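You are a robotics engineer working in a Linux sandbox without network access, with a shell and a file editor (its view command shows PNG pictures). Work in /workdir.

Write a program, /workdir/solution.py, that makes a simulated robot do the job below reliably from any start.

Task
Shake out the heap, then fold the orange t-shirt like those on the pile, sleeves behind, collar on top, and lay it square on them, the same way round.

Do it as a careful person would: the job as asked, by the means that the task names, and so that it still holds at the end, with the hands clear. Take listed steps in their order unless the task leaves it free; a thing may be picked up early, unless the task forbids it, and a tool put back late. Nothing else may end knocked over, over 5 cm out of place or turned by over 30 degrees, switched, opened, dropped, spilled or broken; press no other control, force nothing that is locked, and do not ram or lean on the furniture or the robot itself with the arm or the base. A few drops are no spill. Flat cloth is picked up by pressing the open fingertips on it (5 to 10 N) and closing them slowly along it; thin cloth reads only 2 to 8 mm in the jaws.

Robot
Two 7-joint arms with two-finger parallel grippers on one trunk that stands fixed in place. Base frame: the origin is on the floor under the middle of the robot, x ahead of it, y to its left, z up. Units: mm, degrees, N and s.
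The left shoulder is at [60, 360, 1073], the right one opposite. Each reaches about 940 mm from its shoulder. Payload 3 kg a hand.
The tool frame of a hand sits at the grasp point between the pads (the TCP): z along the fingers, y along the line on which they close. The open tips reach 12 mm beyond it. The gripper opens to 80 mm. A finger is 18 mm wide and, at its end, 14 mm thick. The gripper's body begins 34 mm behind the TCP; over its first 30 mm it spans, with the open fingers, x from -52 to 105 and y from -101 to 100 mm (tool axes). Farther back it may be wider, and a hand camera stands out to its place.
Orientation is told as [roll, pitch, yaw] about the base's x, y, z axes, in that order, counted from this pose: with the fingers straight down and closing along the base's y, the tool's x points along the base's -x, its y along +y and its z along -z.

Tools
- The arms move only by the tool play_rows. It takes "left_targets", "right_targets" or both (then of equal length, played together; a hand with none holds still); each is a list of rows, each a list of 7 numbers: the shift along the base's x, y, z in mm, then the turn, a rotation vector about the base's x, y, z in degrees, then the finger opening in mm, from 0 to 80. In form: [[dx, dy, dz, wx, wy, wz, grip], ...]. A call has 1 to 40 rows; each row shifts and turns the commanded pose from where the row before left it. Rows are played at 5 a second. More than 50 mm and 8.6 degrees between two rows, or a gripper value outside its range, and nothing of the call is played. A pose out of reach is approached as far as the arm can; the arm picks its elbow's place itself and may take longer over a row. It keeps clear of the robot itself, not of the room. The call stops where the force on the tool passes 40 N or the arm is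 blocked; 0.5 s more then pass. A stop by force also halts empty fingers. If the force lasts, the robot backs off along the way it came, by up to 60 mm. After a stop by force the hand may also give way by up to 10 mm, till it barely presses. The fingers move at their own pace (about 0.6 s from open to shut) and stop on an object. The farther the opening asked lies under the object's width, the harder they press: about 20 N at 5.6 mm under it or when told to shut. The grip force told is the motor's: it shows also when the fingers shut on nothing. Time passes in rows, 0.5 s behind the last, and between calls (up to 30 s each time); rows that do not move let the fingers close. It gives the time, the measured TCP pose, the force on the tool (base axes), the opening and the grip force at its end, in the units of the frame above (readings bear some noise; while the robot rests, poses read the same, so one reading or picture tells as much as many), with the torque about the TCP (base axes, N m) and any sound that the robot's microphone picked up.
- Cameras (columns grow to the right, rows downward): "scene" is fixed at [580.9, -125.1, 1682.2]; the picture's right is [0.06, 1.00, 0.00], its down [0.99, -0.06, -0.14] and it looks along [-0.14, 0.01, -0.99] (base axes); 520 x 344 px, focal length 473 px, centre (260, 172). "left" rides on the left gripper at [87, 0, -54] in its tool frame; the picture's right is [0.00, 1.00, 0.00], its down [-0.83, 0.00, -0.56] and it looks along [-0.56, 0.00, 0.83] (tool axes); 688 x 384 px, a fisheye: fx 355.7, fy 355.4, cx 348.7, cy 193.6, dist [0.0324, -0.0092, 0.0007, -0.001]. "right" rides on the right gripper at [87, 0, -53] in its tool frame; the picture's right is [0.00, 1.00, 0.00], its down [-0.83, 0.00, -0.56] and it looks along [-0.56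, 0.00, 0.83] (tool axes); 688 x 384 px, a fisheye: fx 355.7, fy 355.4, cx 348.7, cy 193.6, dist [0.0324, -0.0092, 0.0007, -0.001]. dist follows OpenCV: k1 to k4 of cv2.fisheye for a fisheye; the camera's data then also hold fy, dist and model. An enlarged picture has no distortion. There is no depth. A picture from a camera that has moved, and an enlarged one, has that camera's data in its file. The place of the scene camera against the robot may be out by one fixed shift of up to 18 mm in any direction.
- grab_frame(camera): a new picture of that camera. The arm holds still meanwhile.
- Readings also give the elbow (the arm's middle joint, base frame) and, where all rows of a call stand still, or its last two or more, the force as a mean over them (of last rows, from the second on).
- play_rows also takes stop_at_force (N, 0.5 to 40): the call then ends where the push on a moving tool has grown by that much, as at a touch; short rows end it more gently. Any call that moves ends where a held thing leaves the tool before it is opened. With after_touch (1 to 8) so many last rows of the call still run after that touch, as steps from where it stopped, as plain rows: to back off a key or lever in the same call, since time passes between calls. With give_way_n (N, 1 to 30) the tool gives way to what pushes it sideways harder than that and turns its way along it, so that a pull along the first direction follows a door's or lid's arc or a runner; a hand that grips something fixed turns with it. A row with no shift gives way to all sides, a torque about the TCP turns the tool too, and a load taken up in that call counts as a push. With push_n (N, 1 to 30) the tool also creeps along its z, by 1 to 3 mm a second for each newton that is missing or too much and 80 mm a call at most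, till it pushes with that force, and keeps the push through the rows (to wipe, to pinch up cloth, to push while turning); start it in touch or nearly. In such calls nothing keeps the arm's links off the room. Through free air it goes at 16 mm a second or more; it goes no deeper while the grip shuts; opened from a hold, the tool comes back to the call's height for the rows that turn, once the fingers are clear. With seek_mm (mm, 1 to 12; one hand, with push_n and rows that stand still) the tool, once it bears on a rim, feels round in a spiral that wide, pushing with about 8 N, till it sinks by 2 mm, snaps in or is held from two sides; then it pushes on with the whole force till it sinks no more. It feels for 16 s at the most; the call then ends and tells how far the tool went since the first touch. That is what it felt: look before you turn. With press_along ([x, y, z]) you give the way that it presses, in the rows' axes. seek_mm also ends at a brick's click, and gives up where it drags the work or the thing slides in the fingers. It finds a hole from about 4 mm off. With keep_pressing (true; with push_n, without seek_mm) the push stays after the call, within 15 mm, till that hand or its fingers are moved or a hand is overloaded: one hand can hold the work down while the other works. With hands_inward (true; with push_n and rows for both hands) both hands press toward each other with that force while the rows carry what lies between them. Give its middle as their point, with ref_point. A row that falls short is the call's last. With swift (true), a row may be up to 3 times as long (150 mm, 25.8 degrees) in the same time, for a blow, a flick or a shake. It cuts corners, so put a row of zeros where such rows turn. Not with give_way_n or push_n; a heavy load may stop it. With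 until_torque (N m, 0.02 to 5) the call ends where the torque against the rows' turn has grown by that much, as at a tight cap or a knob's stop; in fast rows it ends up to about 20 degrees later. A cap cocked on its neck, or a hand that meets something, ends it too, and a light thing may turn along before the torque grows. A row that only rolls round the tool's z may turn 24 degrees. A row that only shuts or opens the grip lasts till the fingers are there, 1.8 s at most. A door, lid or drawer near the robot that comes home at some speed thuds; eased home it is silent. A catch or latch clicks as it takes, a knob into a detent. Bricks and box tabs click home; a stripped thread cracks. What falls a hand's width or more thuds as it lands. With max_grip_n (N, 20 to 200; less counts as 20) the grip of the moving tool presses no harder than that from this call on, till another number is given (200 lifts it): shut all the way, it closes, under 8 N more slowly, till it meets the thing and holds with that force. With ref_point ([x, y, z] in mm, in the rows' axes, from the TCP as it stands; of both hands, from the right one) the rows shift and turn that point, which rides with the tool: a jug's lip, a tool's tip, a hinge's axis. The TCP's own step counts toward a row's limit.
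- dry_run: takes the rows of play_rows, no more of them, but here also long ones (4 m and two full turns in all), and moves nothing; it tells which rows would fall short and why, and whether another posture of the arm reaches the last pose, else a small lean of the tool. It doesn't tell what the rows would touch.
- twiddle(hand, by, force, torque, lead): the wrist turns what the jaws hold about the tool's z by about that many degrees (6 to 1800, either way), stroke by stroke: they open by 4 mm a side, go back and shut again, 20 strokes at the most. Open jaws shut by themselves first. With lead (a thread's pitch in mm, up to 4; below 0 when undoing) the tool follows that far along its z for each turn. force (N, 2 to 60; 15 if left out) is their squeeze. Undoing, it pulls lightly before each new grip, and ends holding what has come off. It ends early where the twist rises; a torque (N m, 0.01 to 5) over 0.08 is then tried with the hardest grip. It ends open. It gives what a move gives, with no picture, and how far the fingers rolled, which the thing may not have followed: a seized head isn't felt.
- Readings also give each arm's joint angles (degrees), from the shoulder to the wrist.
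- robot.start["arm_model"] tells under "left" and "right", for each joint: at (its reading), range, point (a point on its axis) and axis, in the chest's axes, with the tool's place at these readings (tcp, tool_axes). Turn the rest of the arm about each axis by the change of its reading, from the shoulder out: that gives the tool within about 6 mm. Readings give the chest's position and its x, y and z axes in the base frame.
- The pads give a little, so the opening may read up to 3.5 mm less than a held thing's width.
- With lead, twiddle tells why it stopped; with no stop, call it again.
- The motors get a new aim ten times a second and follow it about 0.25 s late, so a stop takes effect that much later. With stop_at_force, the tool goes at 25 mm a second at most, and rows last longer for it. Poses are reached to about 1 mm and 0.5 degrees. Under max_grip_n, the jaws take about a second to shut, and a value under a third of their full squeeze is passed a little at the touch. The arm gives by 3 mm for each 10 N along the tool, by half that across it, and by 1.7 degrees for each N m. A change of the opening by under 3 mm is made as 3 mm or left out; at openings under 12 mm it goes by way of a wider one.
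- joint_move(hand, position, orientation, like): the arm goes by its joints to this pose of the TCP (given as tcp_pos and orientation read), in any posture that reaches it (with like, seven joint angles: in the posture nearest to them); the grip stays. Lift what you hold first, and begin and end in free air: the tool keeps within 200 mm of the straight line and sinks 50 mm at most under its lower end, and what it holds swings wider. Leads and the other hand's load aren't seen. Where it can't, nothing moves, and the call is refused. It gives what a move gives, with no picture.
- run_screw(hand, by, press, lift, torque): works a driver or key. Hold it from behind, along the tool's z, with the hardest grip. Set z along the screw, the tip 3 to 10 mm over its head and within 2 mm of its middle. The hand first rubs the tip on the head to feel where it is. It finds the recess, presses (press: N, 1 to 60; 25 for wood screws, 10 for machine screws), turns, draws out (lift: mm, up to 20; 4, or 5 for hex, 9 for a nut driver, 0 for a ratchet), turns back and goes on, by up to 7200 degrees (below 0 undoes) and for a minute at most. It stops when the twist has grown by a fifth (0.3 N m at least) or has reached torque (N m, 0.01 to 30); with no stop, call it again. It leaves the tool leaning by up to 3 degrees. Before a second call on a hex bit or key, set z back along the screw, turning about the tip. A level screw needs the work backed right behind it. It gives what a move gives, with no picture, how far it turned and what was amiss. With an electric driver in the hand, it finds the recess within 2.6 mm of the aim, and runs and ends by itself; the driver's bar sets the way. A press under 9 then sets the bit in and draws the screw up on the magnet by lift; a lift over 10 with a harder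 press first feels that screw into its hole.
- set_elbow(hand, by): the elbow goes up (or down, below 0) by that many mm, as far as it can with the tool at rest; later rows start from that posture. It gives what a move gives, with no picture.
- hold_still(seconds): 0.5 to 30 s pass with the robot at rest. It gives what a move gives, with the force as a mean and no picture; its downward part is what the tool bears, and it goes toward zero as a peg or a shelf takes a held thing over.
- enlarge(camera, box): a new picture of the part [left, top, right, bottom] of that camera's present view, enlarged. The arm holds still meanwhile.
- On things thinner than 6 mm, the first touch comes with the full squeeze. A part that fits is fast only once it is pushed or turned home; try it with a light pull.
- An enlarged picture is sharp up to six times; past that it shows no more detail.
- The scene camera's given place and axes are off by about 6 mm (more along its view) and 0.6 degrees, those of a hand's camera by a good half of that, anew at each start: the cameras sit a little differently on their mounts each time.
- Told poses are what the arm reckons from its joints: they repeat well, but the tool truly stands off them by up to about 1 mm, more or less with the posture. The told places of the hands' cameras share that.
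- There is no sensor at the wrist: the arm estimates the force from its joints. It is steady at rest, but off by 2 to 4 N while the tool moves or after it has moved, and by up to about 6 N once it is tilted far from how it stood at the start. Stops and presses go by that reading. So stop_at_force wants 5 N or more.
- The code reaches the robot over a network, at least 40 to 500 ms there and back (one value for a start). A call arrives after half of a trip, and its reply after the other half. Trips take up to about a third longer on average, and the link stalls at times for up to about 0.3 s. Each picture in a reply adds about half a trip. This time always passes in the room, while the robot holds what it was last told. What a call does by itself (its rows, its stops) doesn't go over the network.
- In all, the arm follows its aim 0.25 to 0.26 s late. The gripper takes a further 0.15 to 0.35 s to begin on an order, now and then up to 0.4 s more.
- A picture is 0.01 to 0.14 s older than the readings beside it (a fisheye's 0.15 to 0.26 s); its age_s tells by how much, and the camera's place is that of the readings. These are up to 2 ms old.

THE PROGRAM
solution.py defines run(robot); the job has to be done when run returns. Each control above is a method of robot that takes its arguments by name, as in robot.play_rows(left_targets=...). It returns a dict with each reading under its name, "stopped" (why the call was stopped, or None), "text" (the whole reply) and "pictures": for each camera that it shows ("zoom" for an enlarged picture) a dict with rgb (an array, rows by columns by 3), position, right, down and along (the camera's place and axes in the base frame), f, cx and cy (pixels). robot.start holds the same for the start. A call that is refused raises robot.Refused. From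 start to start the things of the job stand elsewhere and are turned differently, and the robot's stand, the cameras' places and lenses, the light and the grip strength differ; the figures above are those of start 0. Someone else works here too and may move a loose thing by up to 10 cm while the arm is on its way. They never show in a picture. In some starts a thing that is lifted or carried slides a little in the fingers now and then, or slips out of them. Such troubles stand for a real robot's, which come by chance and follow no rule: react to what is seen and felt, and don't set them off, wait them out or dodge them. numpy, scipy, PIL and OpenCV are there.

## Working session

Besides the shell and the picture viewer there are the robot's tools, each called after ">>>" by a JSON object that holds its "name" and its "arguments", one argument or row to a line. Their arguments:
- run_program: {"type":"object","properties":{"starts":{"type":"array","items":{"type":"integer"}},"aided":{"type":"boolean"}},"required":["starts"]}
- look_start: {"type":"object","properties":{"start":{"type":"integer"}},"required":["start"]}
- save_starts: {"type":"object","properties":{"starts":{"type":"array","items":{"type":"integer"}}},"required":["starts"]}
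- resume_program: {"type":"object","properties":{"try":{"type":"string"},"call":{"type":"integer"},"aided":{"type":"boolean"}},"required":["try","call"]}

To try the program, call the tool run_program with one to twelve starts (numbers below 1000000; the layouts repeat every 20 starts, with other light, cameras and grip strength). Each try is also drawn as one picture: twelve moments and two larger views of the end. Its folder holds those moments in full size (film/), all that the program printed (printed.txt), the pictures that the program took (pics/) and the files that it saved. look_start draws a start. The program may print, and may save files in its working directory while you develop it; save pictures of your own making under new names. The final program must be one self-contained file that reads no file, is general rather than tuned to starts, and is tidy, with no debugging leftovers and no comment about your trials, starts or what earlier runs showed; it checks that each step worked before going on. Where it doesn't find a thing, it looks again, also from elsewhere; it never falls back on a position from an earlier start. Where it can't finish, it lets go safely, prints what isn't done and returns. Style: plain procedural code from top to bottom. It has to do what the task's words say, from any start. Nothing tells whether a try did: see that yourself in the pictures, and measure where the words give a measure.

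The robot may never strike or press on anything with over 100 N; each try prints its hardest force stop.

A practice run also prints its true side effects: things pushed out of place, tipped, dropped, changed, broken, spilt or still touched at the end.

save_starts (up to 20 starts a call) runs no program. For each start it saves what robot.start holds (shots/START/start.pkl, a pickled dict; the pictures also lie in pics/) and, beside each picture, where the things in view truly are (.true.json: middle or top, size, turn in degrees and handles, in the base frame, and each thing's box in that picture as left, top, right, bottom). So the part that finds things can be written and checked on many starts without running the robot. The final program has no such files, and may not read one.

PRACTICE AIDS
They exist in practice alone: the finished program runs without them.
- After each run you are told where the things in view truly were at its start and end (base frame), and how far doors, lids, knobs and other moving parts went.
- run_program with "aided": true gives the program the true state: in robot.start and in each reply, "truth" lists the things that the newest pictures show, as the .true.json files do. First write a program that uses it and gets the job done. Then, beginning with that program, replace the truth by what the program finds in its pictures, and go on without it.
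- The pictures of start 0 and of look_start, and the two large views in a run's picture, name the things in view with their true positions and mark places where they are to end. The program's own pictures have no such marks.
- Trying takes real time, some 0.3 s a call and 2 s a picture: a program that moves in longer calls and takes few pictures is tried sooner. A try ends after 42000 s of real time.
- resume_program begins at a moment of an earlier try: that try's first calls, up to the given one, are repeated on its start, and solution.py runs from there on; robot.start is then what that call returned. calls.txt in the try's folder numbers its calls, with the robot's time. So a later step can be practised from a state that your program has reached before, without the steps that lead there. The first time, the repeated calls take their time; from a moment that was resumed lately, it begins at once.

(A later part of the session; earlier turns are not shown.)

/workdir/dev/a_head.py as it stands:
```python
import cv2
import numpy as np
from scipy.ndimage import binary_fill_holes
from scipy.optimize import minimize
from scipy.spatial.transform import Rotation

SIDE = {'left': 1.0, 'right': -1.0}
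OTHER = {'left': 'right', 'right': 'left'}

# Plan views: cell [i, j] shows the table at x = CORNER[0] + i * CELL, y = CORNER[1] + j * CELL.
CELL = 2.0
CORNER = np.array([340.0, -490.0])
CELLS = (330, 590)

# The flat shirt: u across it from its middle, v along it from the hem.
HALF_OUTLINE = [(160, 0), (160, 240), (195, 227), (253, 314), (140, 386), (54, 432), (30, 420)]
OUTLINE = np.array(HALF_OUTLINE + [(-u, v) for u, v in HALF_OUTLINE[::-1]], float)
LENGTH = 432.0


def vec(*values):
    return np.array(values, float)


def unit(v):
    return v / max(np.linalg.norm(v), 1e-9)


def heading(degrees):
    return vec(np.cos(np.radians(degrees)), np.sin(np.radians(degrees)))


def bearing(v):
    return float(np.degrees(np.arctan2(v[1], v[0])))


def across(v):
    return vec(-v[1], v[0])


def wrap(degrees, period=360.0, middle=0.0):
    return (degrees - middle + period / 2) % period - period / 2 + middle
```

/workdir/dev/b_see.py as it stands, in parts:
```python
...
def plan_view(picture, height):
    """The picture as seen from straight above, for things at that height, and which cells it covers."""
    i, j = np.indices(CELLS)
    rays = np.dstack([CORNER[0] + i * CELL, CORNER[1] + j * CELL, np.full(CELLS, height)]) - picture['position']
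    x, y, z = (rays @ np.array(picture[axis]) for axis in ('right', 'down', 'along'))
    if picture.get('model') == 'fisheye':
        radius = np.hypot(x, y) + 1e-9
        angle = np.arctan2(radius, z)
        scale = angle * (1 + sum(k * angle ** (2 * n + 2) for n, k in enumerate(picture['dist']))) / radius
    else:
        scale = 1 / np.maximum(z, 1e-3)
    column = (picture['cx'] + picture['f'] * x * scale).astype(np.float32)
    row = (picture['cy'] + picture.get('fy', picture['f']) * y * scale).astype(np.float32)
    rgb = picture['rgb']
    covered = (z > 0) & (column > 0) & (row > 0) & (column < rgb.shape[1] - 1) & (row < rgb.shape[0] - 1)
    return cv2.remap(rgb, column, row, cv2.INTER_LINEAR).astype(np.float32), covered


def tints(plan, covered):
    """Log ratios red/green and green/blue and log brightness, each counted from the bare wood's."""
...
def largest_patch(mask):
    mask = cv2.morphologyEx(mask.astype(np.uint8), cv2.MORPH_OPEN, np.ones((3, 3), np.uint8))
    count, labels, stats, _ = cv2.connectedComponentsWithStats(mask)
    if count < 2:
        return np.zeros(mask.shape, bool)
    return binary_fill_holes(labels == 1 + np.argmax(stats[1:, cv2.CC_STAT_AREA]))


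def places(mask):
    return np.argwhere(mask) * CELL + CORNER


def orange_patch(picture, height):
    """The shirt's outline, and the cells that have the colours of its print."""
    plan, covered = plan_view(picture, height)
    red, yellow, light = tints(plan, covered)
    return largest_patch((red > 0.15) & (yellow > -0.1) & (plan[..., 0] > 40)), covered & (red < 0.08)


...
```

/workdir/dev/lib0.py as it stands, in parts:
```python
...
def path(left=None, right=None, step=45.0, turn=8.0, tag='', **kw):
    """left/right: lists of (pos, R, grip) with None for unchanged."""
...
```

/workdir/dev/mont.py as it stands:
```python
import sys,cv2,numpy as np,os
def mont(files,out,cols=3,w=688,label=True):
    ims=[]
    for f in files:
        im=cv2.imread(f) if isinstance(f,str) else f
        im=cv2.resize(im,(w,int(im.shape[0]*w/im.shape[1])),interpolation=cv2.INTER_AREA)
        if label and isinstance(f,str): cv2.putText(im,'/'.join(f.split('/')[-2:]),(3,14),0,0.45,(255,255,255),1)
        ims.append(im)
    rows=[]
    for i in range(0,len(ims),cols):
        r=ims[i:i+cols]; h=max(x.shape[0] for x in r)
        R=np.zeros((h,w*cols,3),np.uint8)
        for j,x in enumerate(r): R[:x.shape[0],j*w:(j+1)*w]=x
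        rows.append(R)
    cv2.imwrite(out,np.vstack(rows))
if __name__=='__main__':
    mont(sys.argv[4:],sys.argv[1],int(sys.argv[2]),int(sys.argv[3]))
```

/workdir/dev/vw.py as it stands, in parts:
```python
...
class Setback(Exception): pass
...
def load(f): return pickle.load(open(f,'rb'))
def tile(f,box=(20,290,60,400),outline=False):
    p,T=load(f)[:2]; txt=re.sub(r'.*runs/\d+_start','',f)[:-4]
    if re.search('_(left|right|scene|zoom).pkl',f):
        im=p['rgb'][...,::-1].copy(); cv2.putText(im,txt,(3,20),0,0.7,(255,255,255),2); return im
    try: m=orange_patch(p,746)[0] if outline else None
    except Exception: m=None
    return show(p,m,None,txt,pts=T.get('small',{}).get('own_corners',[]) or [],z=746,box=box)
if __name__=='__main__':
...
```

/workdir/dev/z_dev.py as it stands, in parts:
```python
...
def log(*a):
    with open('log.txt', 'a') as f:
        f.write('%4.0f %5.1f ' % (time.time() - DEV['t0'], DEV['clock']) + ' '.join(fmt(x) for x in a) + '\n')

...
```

```bash
cd /workdir; tail -n 22 runs/012_start8/log.txt | cut -c1-330; tail -n 8 runs/012_start8/calls.txt | cut -c1-400; grep -h "STOP" runs/01[012]_start*/log.txt | cut -c12-200 | sed 's/\[[lr],.*//' | sort | cut -c1-170 | awk '{$1="";print}' | sort | uniq -c | sort -rn | head -30
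```

```text
2651 152.2 pic 17 pinch_right [[589,199,742],[476,118,741],[726,-106,747],[613,-122,741]] [693,-201,742] 0.510 778
2765 158.1     glide<fold_in_half L [734,-98.5,1018] miss 2 gap 2.2 F [0,0,-1] J [20,58,30,43,-20,74,-116] R [606,-158,1020] miss 0 gap 3.4 F [-1,0,-2] J [-54,75,101,115,-76,88,38]
2801 160.1 TEXT clock: 160.1 left_tcp_pos: [796.5, -64.1, 1012.7] left_orientation: [21.3, 9.4, -153.2] left_wrist_force: [-0.9, -0.4, -0.1] left_moment: [0.12, -0.14, -0.04] left_finger_gap: 2.2 left_grip_force: 27.5 left_joint angles: [1.4, 65.9, 60.4, 53.4, -55.6, 60.1, -108.1] left_elbow: [363.1, 281.0, 1164.9] right_tcp_pos
2801 160.1     glide<drape<fold_in_half L [796,-64.1,1013] miss 107 gap 2.2 F [-1,0,0] J [1,66,60,53,-56,60,-108] R [660,-130,1014] miss 117 gap 3.4 F [0,0,-2] J [-44,75,97,102,-78,88,35]
2825 161.5     drape<fold_in_half L [796,-64.9,1013] miss 1 gap 2.2 F [0,0,-1] J [2,66,60,53,-56,60,-108] R [660,-130,1014] miss 0 gap 3.4 F [-1,0,-2] J [-44,75,97,102,-78,88,35]
2829 161.5 pic 18 hang3_left [[803,-5.0,795],[608,-112,802],[702,-108,814],[759,-85.0,845]] [717,-135,799] 0.150 1017
2847 162.6    STOP glide<drape<fold_in_half a move was stopped: stopped in row 2 (left hand): the arm was blocked (arm near the other arm); the commanded pose is now the measured one [l,[797,-64.6,1012]] [r,[660,-129,1014]]
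2847 162.6 END  length - 10), stop(25, 30, lean), stop(0, 18, lean), step=30)
    ~~~~~^^^^^^^^^^^^^^^^^^^^^^^^^^^^^^^^^^^^^^^^^^^^^^^^^^^^^^^^^^^^^^^^^^^^^^^^^^^^^^^^^^
  File "solution.py", line 263, in glide
    return play(rows, **options, **({'swift': True} if swift else {}))
  File "solution.py", line 605, in play
    r = _play(rows, **options)
  File "solution.py", line 242, in play
    raise Setback('a move was stopped: %s' % reply['stopped'])
<run_path>.Setback: a move was stopped: stopped in row 2 (left hand): the arm was blocked (arm near the other arm); the commanded pose is now the measured one

2895 165.1 TEXT clock: 165.1 left_tcp_pos: [796.0, -64.9, 1093.3] left_orientation: [21.2, 9.3, -153.3] left_wrist_force: [-0.7, 1.2, 0.0] left_moment: [-0.22, -0.21, -0.03] left_finger_gap: 40.3 left_grip_force: 0.0 left_joint angles: [5.1, 69.2, 76.2, 40.1, -67.7, 74.3, -110.7] left_elbow: [353.9, 252.8, 1167.1] right_tcp_pos:
2895 165.1     let_go L [796,-64.9,1093] miss 44 gap 40.3 F [-1,1,0] J [5,69,76,40,-68,74,-111] R [660,-130,1068] miss 71 gap 40.3 F [0,-1,-2] J [-42,72,101,98,-74,92,34]
2895 165.1 STAGE end
2902 168.6     glide<look L [430,500,1080] miss 0 gap 80.1 F [1,-2,0] J [-133,61,124,145,-49,77,18] R [524,-70.2,1298] miss 1 gap 80.1 F [0,0,1] J [-24,50,106,66,-42,123,64]
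2907 168.6 pic 19 end [[800,-6.0,745],[600,-83.0,742],[690,-98.0,741],[788,-69.0,743]] [763,-142,749] 0.230 838
74 160.1 s play_rows
75 161.5 s play_rows
76 161.7 s grab_frame
77 162.6 s play_rows
78 165.1 s play_rows
79 168.6 s play_rows
80 169.8 s hold_still
81 169.9 s grab_frame
      4  glide<pinch_once<pinch a move was stopped: stopped in row 3 (left hand): the arm was blocked (hand on the other arm); the commanded pose is now the measured one
      2  glide<pinch_once<pinch a move was stopped: stopped in row 7 (right hand): the force on the tool passed its limit at 53 N (the readings are from after the stop); t
      2  glide<pinch_once<pinch a move was stopped: stopped in row 1 (left hand): the arm was blocked (hand on the other arm); the commanded pose is now the measured one
      1  pinch_once<pinch<shake_out a move was stopped: stopped in row 7 (right hand): the force on the tool passed its limit at 42 N (the readings are from after the stop
      1  pinch_once<pinch<shake_out a move was stopped: stopped in row 7 (left hand): the held thing left the tool; the commanded pose is now the measured one
      1  pinch_once<pinch<shake_out a move was stopped: stopped in row 6 (right hand): the held thing left the tool; the commanded pose is now the measured one
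      1  pinch_once<pinch<shake_out a move was stopped: stopped in row 2 (left hand): the held thing left the tool; the commanded pose is now the measured one
      1  pinch_once<pinch<lay_flat a move was stopped: stopped in row 3 (right hand): the force on the tool passed its limit at 52 N (the readings are from after the stop)
      1  pinch_once<pinch<lay_and_fold a move was stopped: stopped in row 4 (left hand): the force on the tool passed its limit at 40 N (the readings are from after the st
      1  pinch_once<pinch<fold_sides a move was stopped: stopped in row 2 (left hand): the held thing left the tool; the commanded pose is now the measured one
      1  glide<trail_out<shake_out a move was stopped: stopped in row 10 (left hand): the held thing left the tool; the commanded pose is now the measured one
      1  glide<pinch_once<pinch a move was stopped: stopped in row 7 (right hand): the force on the tool passed its limit at 95 N (the readings are from after the stop) (h
      1  glide<pinch_once<pinch a move was stopped: stopped in row 7 (right hand): the force on the tool passed its limit at 88 N (the readings are from after the stop) (h
      1  glide<pinch_once<pinch a move was stopped: stopped in row 7 (right hand): the force on the tool passed its limit at 82 N (the readings are from after the stop) (h
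      1  glide<pinch_once<pinch a move was stopped: stopped in row 7 (right hand): the force on the tool passed its limit at 75 N (the readings are from after the stop); t
      1  glide<pinch_once<pinch a move was stopped: stopped in row 7 (right hand): the force on the tool passed its limit at 75 N (the readings are from after the stop) (h
      1  glide<pinch_once<pinch a move was stopped: stopped in row 7 (right hand): the force on the tool passed its limit at 74 N (the readings are from after the stop); t
      1  glide<pinch_once<pinch a move was stopped: stopped in row 7 (right hand): the force on the tool passed its limit at 72 N (the readings are from after the stop) (h
      1  glide<pinch_once<pinch a move was stopped: stopped in row 7 (right hand): the force on the tool passed its limit at 71 N (the readings are from after the stop); t
      1  glide<pinch_once<pinch a move was stopped: stopped in row 7 (right hand): the force on the tool passed its limit at 69 N (the readings are from after the stop); t
      1  glide<pinch_once<pinch a move was stopped: stopped in row 7 (right hand): the force on the tool passed its limit at 66 N (the readings are from after the stop); t
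      1  glide<pinch_once<pinch a move was stopped: stopped in row 7 (right hand): the force on the tool passed its limit at 66 N (the readings are from after the stop) (h
      1  glide<pinch_once<pinch a move was stopped: stopped in row 7 (right hand): the force on the tool passed its limit at 62 N (the readings are from after the stop); t
      1  glide<pinch_once<pinch a move was stopped: stopped in row 7 (right hand): the force on the tool passed its limit at 61 N (the readings are from after the stop); t
      1  glide<pinch_once<pinch a move was stopped: stopped in row 7 (right hand): the force on the tool passed its limit at 59 N (the readings are from after the stop); t
      1  glide<pinch_once<pinch a move was stopped: stopped in row 7 (right hand): the force on the tool passed its limit at 58 N (the readings are from after the stop); t
      1  glide<pinch_once<pinch a move was stopped: stopped in row 7 (right hand): the force on the tool passed its limit at 57 N (the readings are from after the stop); t
      1  glide<pinch_once<pinch a move was stopped: stopped in row 7 (right hand): the force on the tool passed its limit at 57 N (the readings are from after the stop) (h
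      1  glide<pinch_once<pinch a move was stopped: stopped in row 7 (right hand): the force on the tool passed its limit at 55 N (the readings are from after the stop); t
      1  glide<pinch_once<pinch a move was stopped: stopped in row 7 (right hand): the force on the tool passed its limit at 52 N (the readings are from after the stop); t
```

```bash
cd /workdir; ls runs/012_start0/film; python3 - <<'E'
import sys,glob,cv2
sys.path.insert(0,'dev')
from mont import mont
fs=sorted(glob.glob('runs/012_start0/film/*'))
print(cv2.imread(fs[0]).shape)
mont([cv2.imread(f) for f in (fs[8],fs[10])],'/tmp/m.png',2,900)
E
```

```text
00_0s.png
01_22s.png
02_37s.png
03_58s.png
04_77s.png
05_95s.png
06_110s.png
07_130s.png
08_161s.png
09_185s.png
10_207s.png
11_241s.png
(400, 640, 3)
```

View /tmp/m.png

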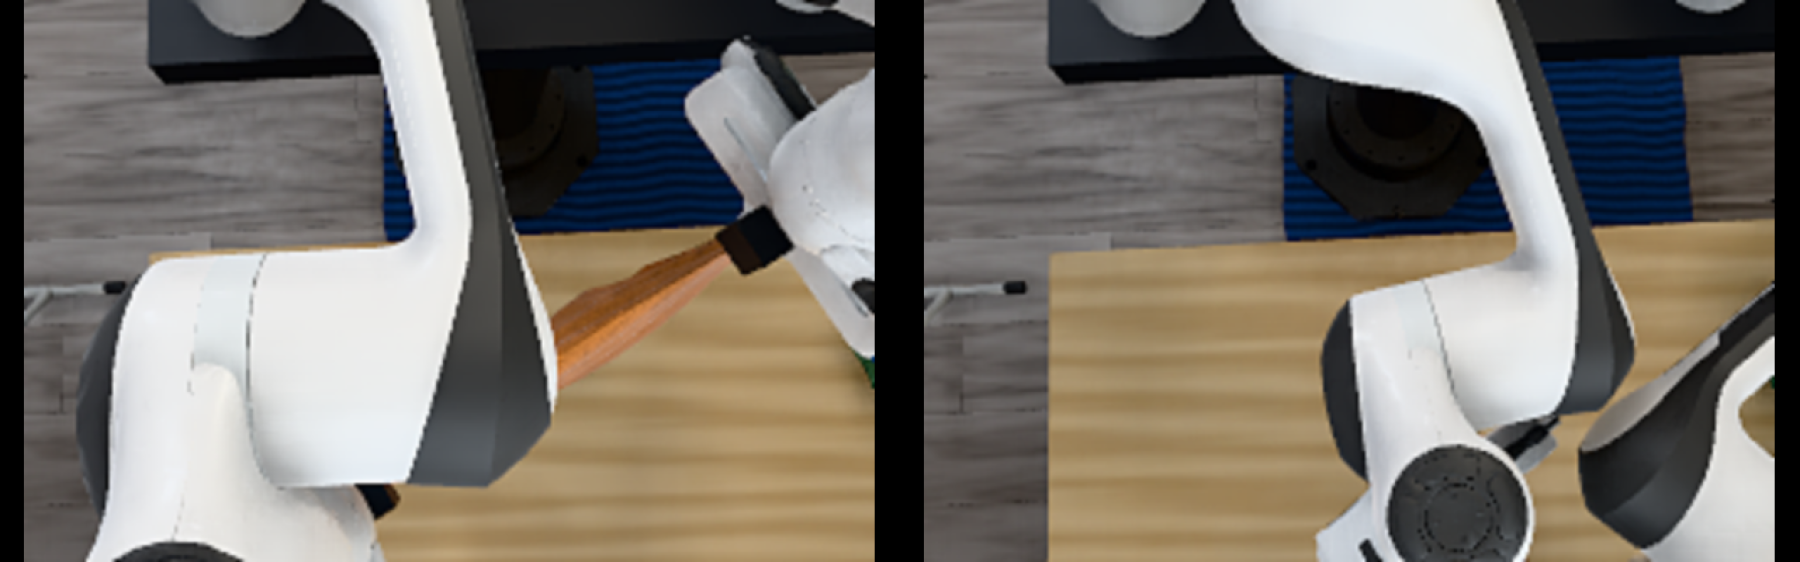

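```bash
cd /workdir; cat > /tmp/hv.py <<'E'
import sys; sys.path.insert(0,'dev')
from vw import *
ims=[]
for k in range(12):
    f=sorted(glob.glob(f'runs/012_start{k}/*_heap.pkl'))[0]
    p,T=load(f); m=orange_patch(p,758)[0]; pts=places(m); mid=pts.mean(0)
    tip=pts[np.argsort(np.linalg.norm(pts-mid,axis=1))[-4:]].mean(0)
    c=np.int32((mid-CORNER)/CELL)
    im=plan_view(p,746)[0].astype(np.uint8)[...,::-1].copy()
    for n,q in enumerate(T['small']['own_corners']): cv2.circle(im,tuple(np.int32((np.array(q[:2])-CORNER)/CELL)[::-1].tolist()),1,(255,255,255) if n<2 else (0,0,0),-1)
    cv2.circle(im,tuple(np.int32((tip-CORNER)/CELL)[::-1].tolist()),3,(0,255,0),1)
    im=im[max(c[0]-85,0):c[0]+85,c[1]-85:c[1]+85][::-1,::-1].copy()
    im=cv2.resize(im,(330,330),interpolation=cv2.INTER_CUBIC)
    L=[l for l in open(f'runs/012_start{k}/log.txt') if 'rope' in l][0].split()[-1]
    cv2.putText(im,f'{k} rope {L}',(3,16),0,0.6,(0,0,0),2); ims.append(im)
mont(ims,'/tmp/m.png',6,330)
print(T['purpl'])
E
python3 /tmp/hv.py
```

```text
Traceback (most recent call last):
  File "/tmp/hv.py", line 17, in <module>
    print(T['purpl'])
          ~^^^^^^^^^
KeyError: 'purpl'
```

View /tmp/m.png

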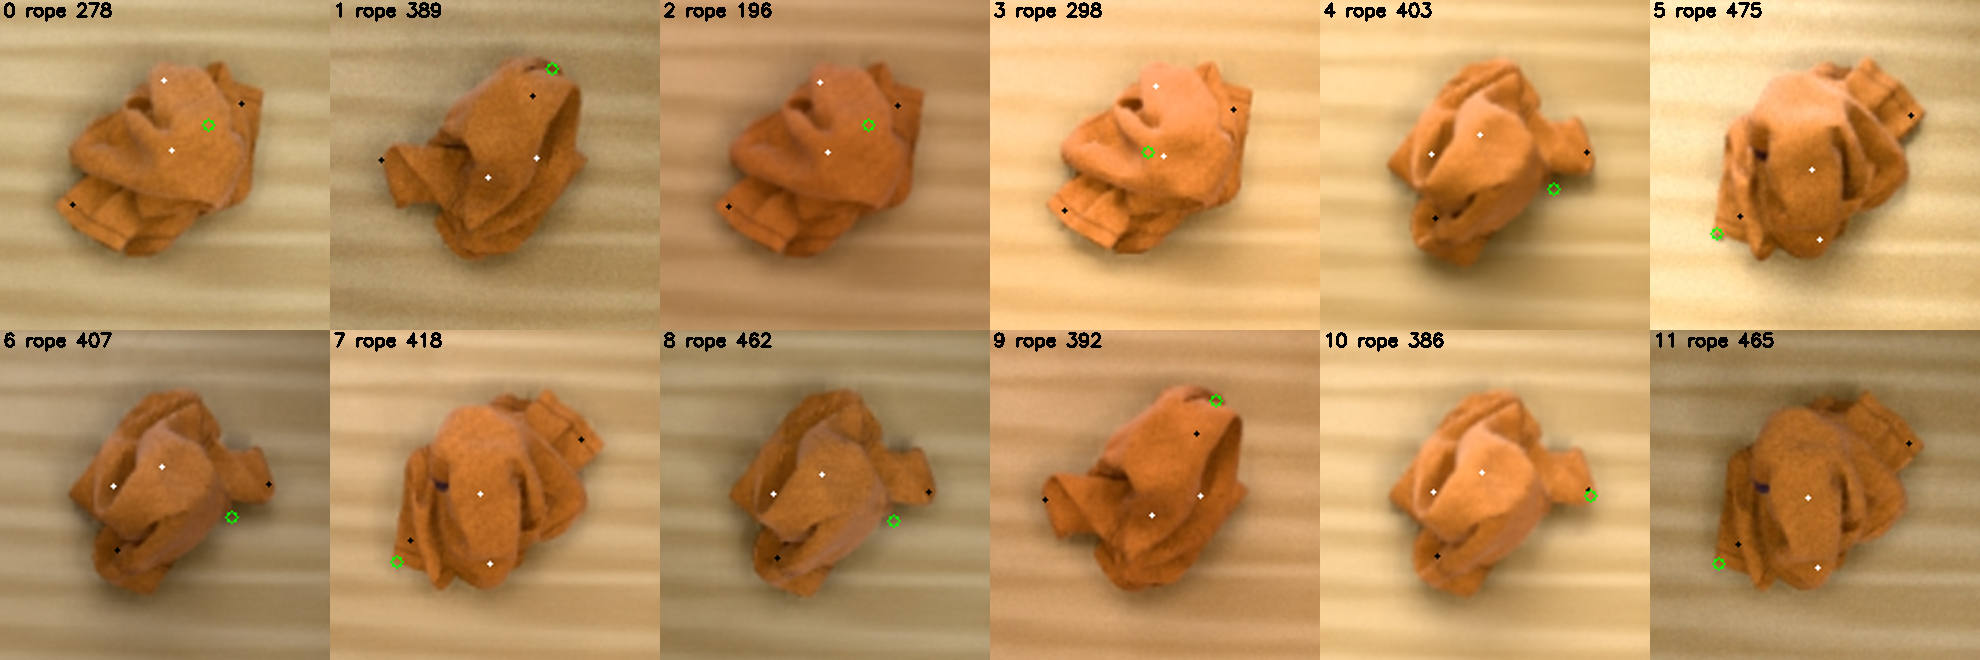

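```bash
cd /workdir; cat > /tmp/hv.py <<'E'
import sys; sys.path.insert(0,'dev')
from vw import *
def tip_toward(mask, score, radius=45):
    points = places(mask)
    crowded = cv2.GaussianBlur(mask.astype(np.float32), (0, 0), 24 / CELL)[mask]
    tip = points[np.argmax(score(points) - 150 * crowded)]
    return tip, unit(points[np.linalg.norm(points - tip, axis=1) < radius].mean(0) - tip)
ims=[]
for k in (0,1,4,5,3,9,7,2):
  fs=sorted(glob.glob(f'runs/012_start{k}/*_heap.pkl'))
  for n,f in enumerate(fs):
    p,T=load(f); rope=p['position'][1]>0
    if n and not rope: continue
    if not n and k not in (0,1,4,5): continue
    m=orange_patch(p,746 if rope else 750)[0]; pts=places(m); mid=pts.mean(0)
    tip,inw=tip_toward(m,(lambda q:np.linalg.norm(q-(770,-425),axis=1)) if rope else (lambda q:0.3*np.linalg.norm(q-mid,axis=1)))
    c=np.int32(((tip+(20,-50) if rope else mid)-CORNER)/CELL)
    im=plan_view(p,746)[0].astype(np.uint8)[...,::-1].copy()
    P=lambda q:tuple(np.int32((np.array(q[:2])-CORNER)/CELL)[::-1].tolist())
    for j,q in enumerate(T['small']['own_corners']): cv2.circle(im,P(q),1,(255,255,255) if j<2 else (0,0,0),-1)
    cv2.circle(im,P(tip),2,(0,255,0),1); g=tip+22*inw; cv2.line(im,P(g+22*across(inw)),P(g-22*across(inw)),(255,0,0),1)
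    c=np.maximum(c,65)
    im=im[c[0]-65:c[0]+65,c[1]-65:c[1]+65][::-1,::-1].copy()
    im=cv2.resize(im,(240,240),interpolation=cv2.INTER_CUBIC)
    cv2.putText(im,f'{k}/{n} {np.linalg.norm(tip-(770,-425))*rope:.0f}',(3,16),0,0.5,(0,0,0),1); ims.append(im)
mont(ims[:40],'/tmp/m.png',8,240)
E
python3 /tmp/hv.py
```

```text
(no output)
```

View /tmp/m.png

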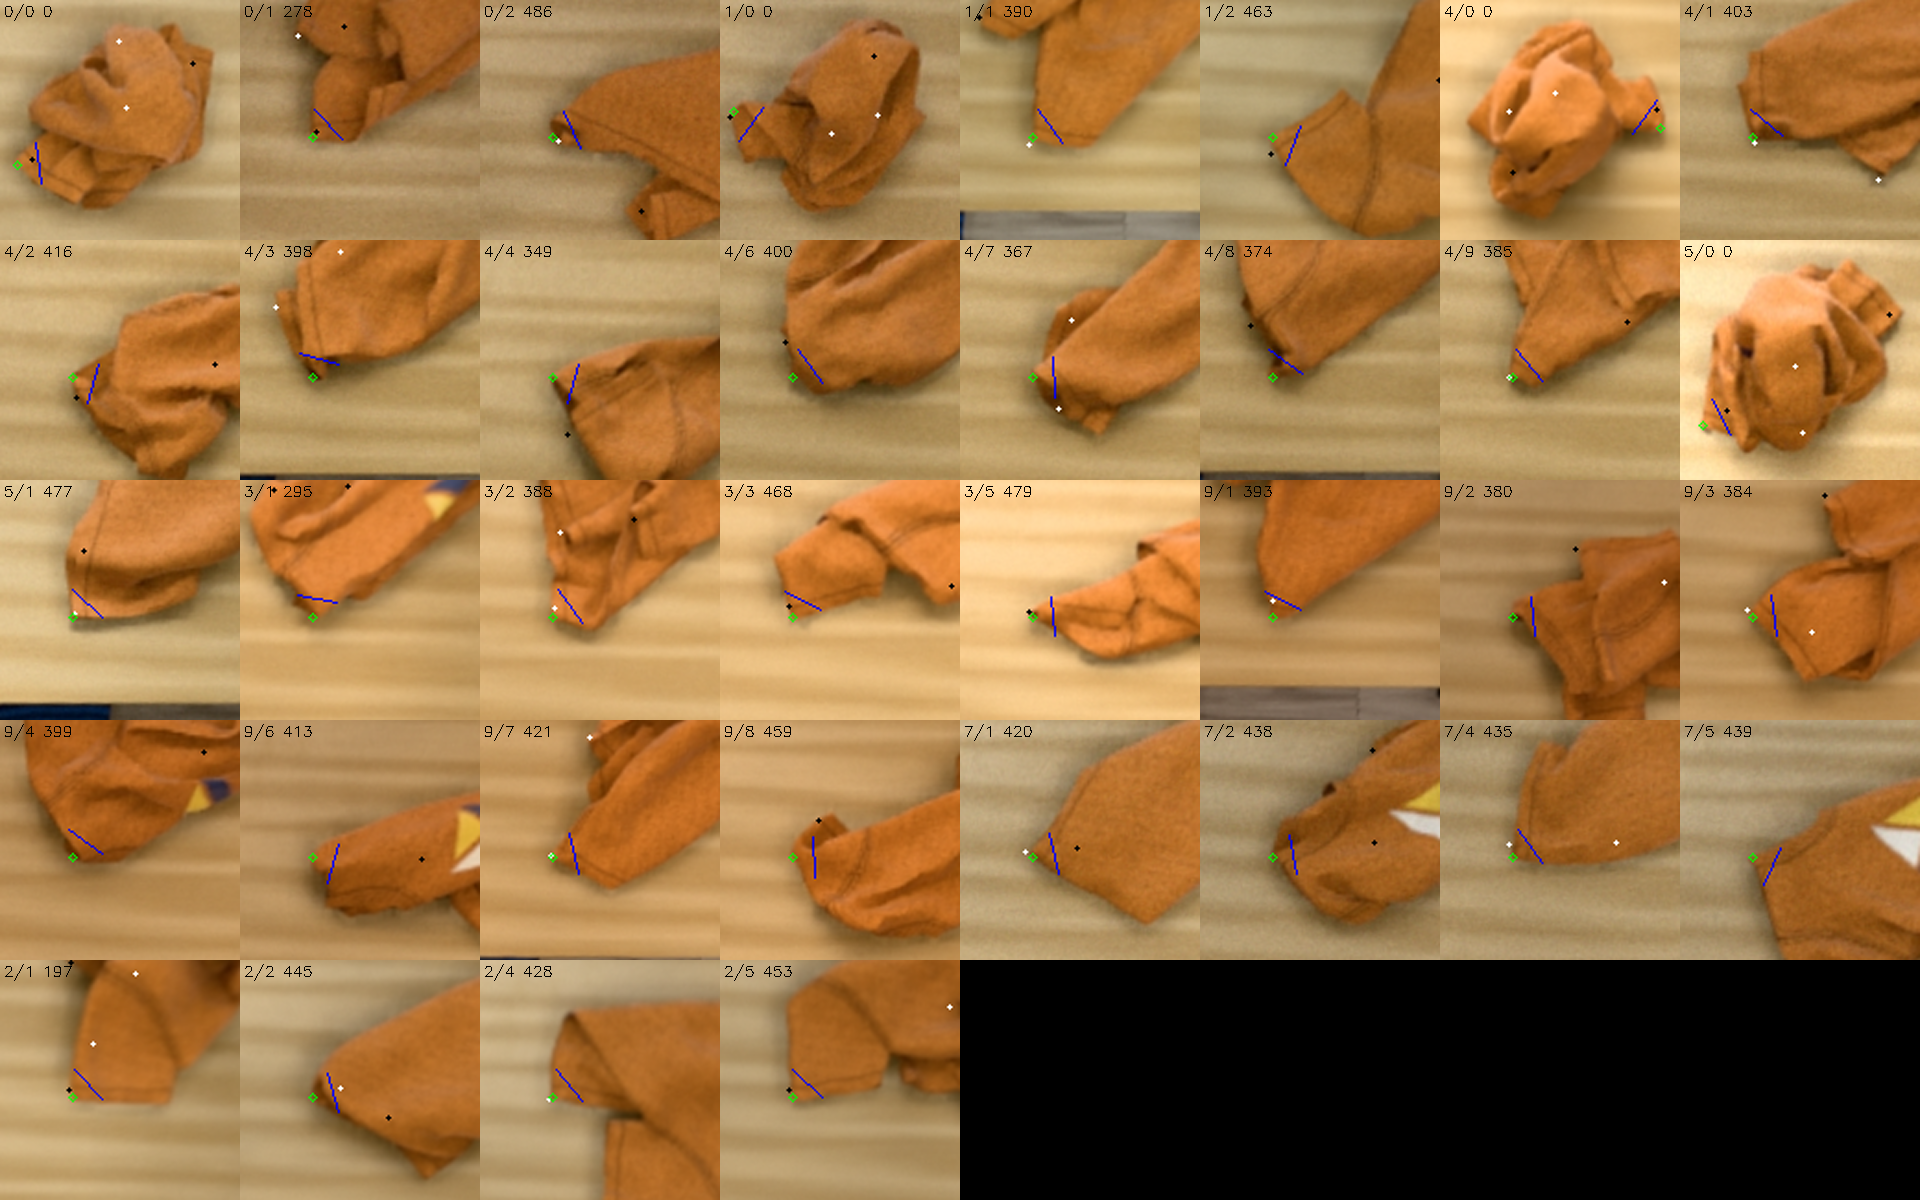

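```bash
cd /workdir; mkdir -p dev/old7; cp dev/[a-d]_*.py dev/z_dev.py dev/e7.py dev/old7/
cat >> dev/b_see.py <<'E'


def box_of(mask, along):
    """Middle, lengthwise direction (the one nearer to along), length and width of the mask's box."""
    points = places(mask).astype(np.float32)
    turn = wrap(cv2.minAreaRect(points)[2], 90, bearing(along))
    axes = np.array([heading(turn), across(heading(turn))])
    low, high = np.percentile(points @ axes.T, [0.3, 99.7], axis=0)
    return (low + high) / 2 @ axes, axes[0], *(high - low + 3)


def find_pile(picture, height):
    """Middle, collar direction, length and width of the blue shirt on top of the pile."""
    plan, covered = plan_view(picture, height)
    red, yellow, light = tints(plan, covered)
    wood = largest_patch(covered & (np.abs(red) < 0.12) & (np.abs(yellow) < 0.25))
    table = cv2.fillConvexPoly(np.zeros(CELLS, np.uint8), cv2.convexHull(np.argwhere(wood)[:, ::-1].copy()), 1) > 0
    blue = table & (red < -0.35) & (yellow < -0.45)
    mask = largest_patch(blue)
    printed = cv2.erode((mask & ~blue).astype(np.uint8), np.ones((3, 3), np.uint8)) > 0
    if mask.sum() * CELL ** 2 < 20000 or printed.sum() < 30:
        raise Setback('the pile is not in view')
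    return box_of(mask, places(mask).mean(0) - places(printed).mean(0))
E
cat > /tmp/pv.py <<'E'
import sys; sys.path.insert(0,'dev')
from vw import *
for k in range(12):
    p,T=load(glob.glob(f'runs/012_start{k}/01_*.pkl')[0])
    P=T['folde_top']; w=heading(P['yaw']+90)
    m,way,L,W=find_pile(p,776)
    d=m-P['centre'][:2]
    print(k,'along %.1f across %.1f turn %.1f L %.0f W %.0f'%(d@w,d@across(w),wrap(bearing(way)-bearing(w)),L,W))
print({k:v for k,v in T.items() if k.startswith('p')})
E
python3 /tmp/pv.py
```

```text
0 along -2.2 across 1.1 turn 0.9 L 210 W 175
1 along 1.4 across -2.5 turn 0.8 L 210 W 176
2 along -2.0 across -1.1 turn 2.0 L 215 W 179
3 along -5.9 across 2.6 turn 1.7 L 212 W 177
4 along 3.1 across 1.2 turn -0.2 L 213 W 178
5 along -8.8 across -0.0 turn 0.7 L 211 W 176
6 along -7.6 across -2.0 turn 1.6 L 213 W 178
7 along -4.7 across -4.4 turn 1.0 L 214 W 180
8 along -7.6 across 4.3 turn 0.1 L 216 W 180
9 along -4.6 across -2.0 turn 1.4 L 215 W 179
10 along -4.8 across -1.1 turn 0.3 L 213 W 177
11 along -6.0 across -1.2 turn 2.0 L 213 W 177
{}
```

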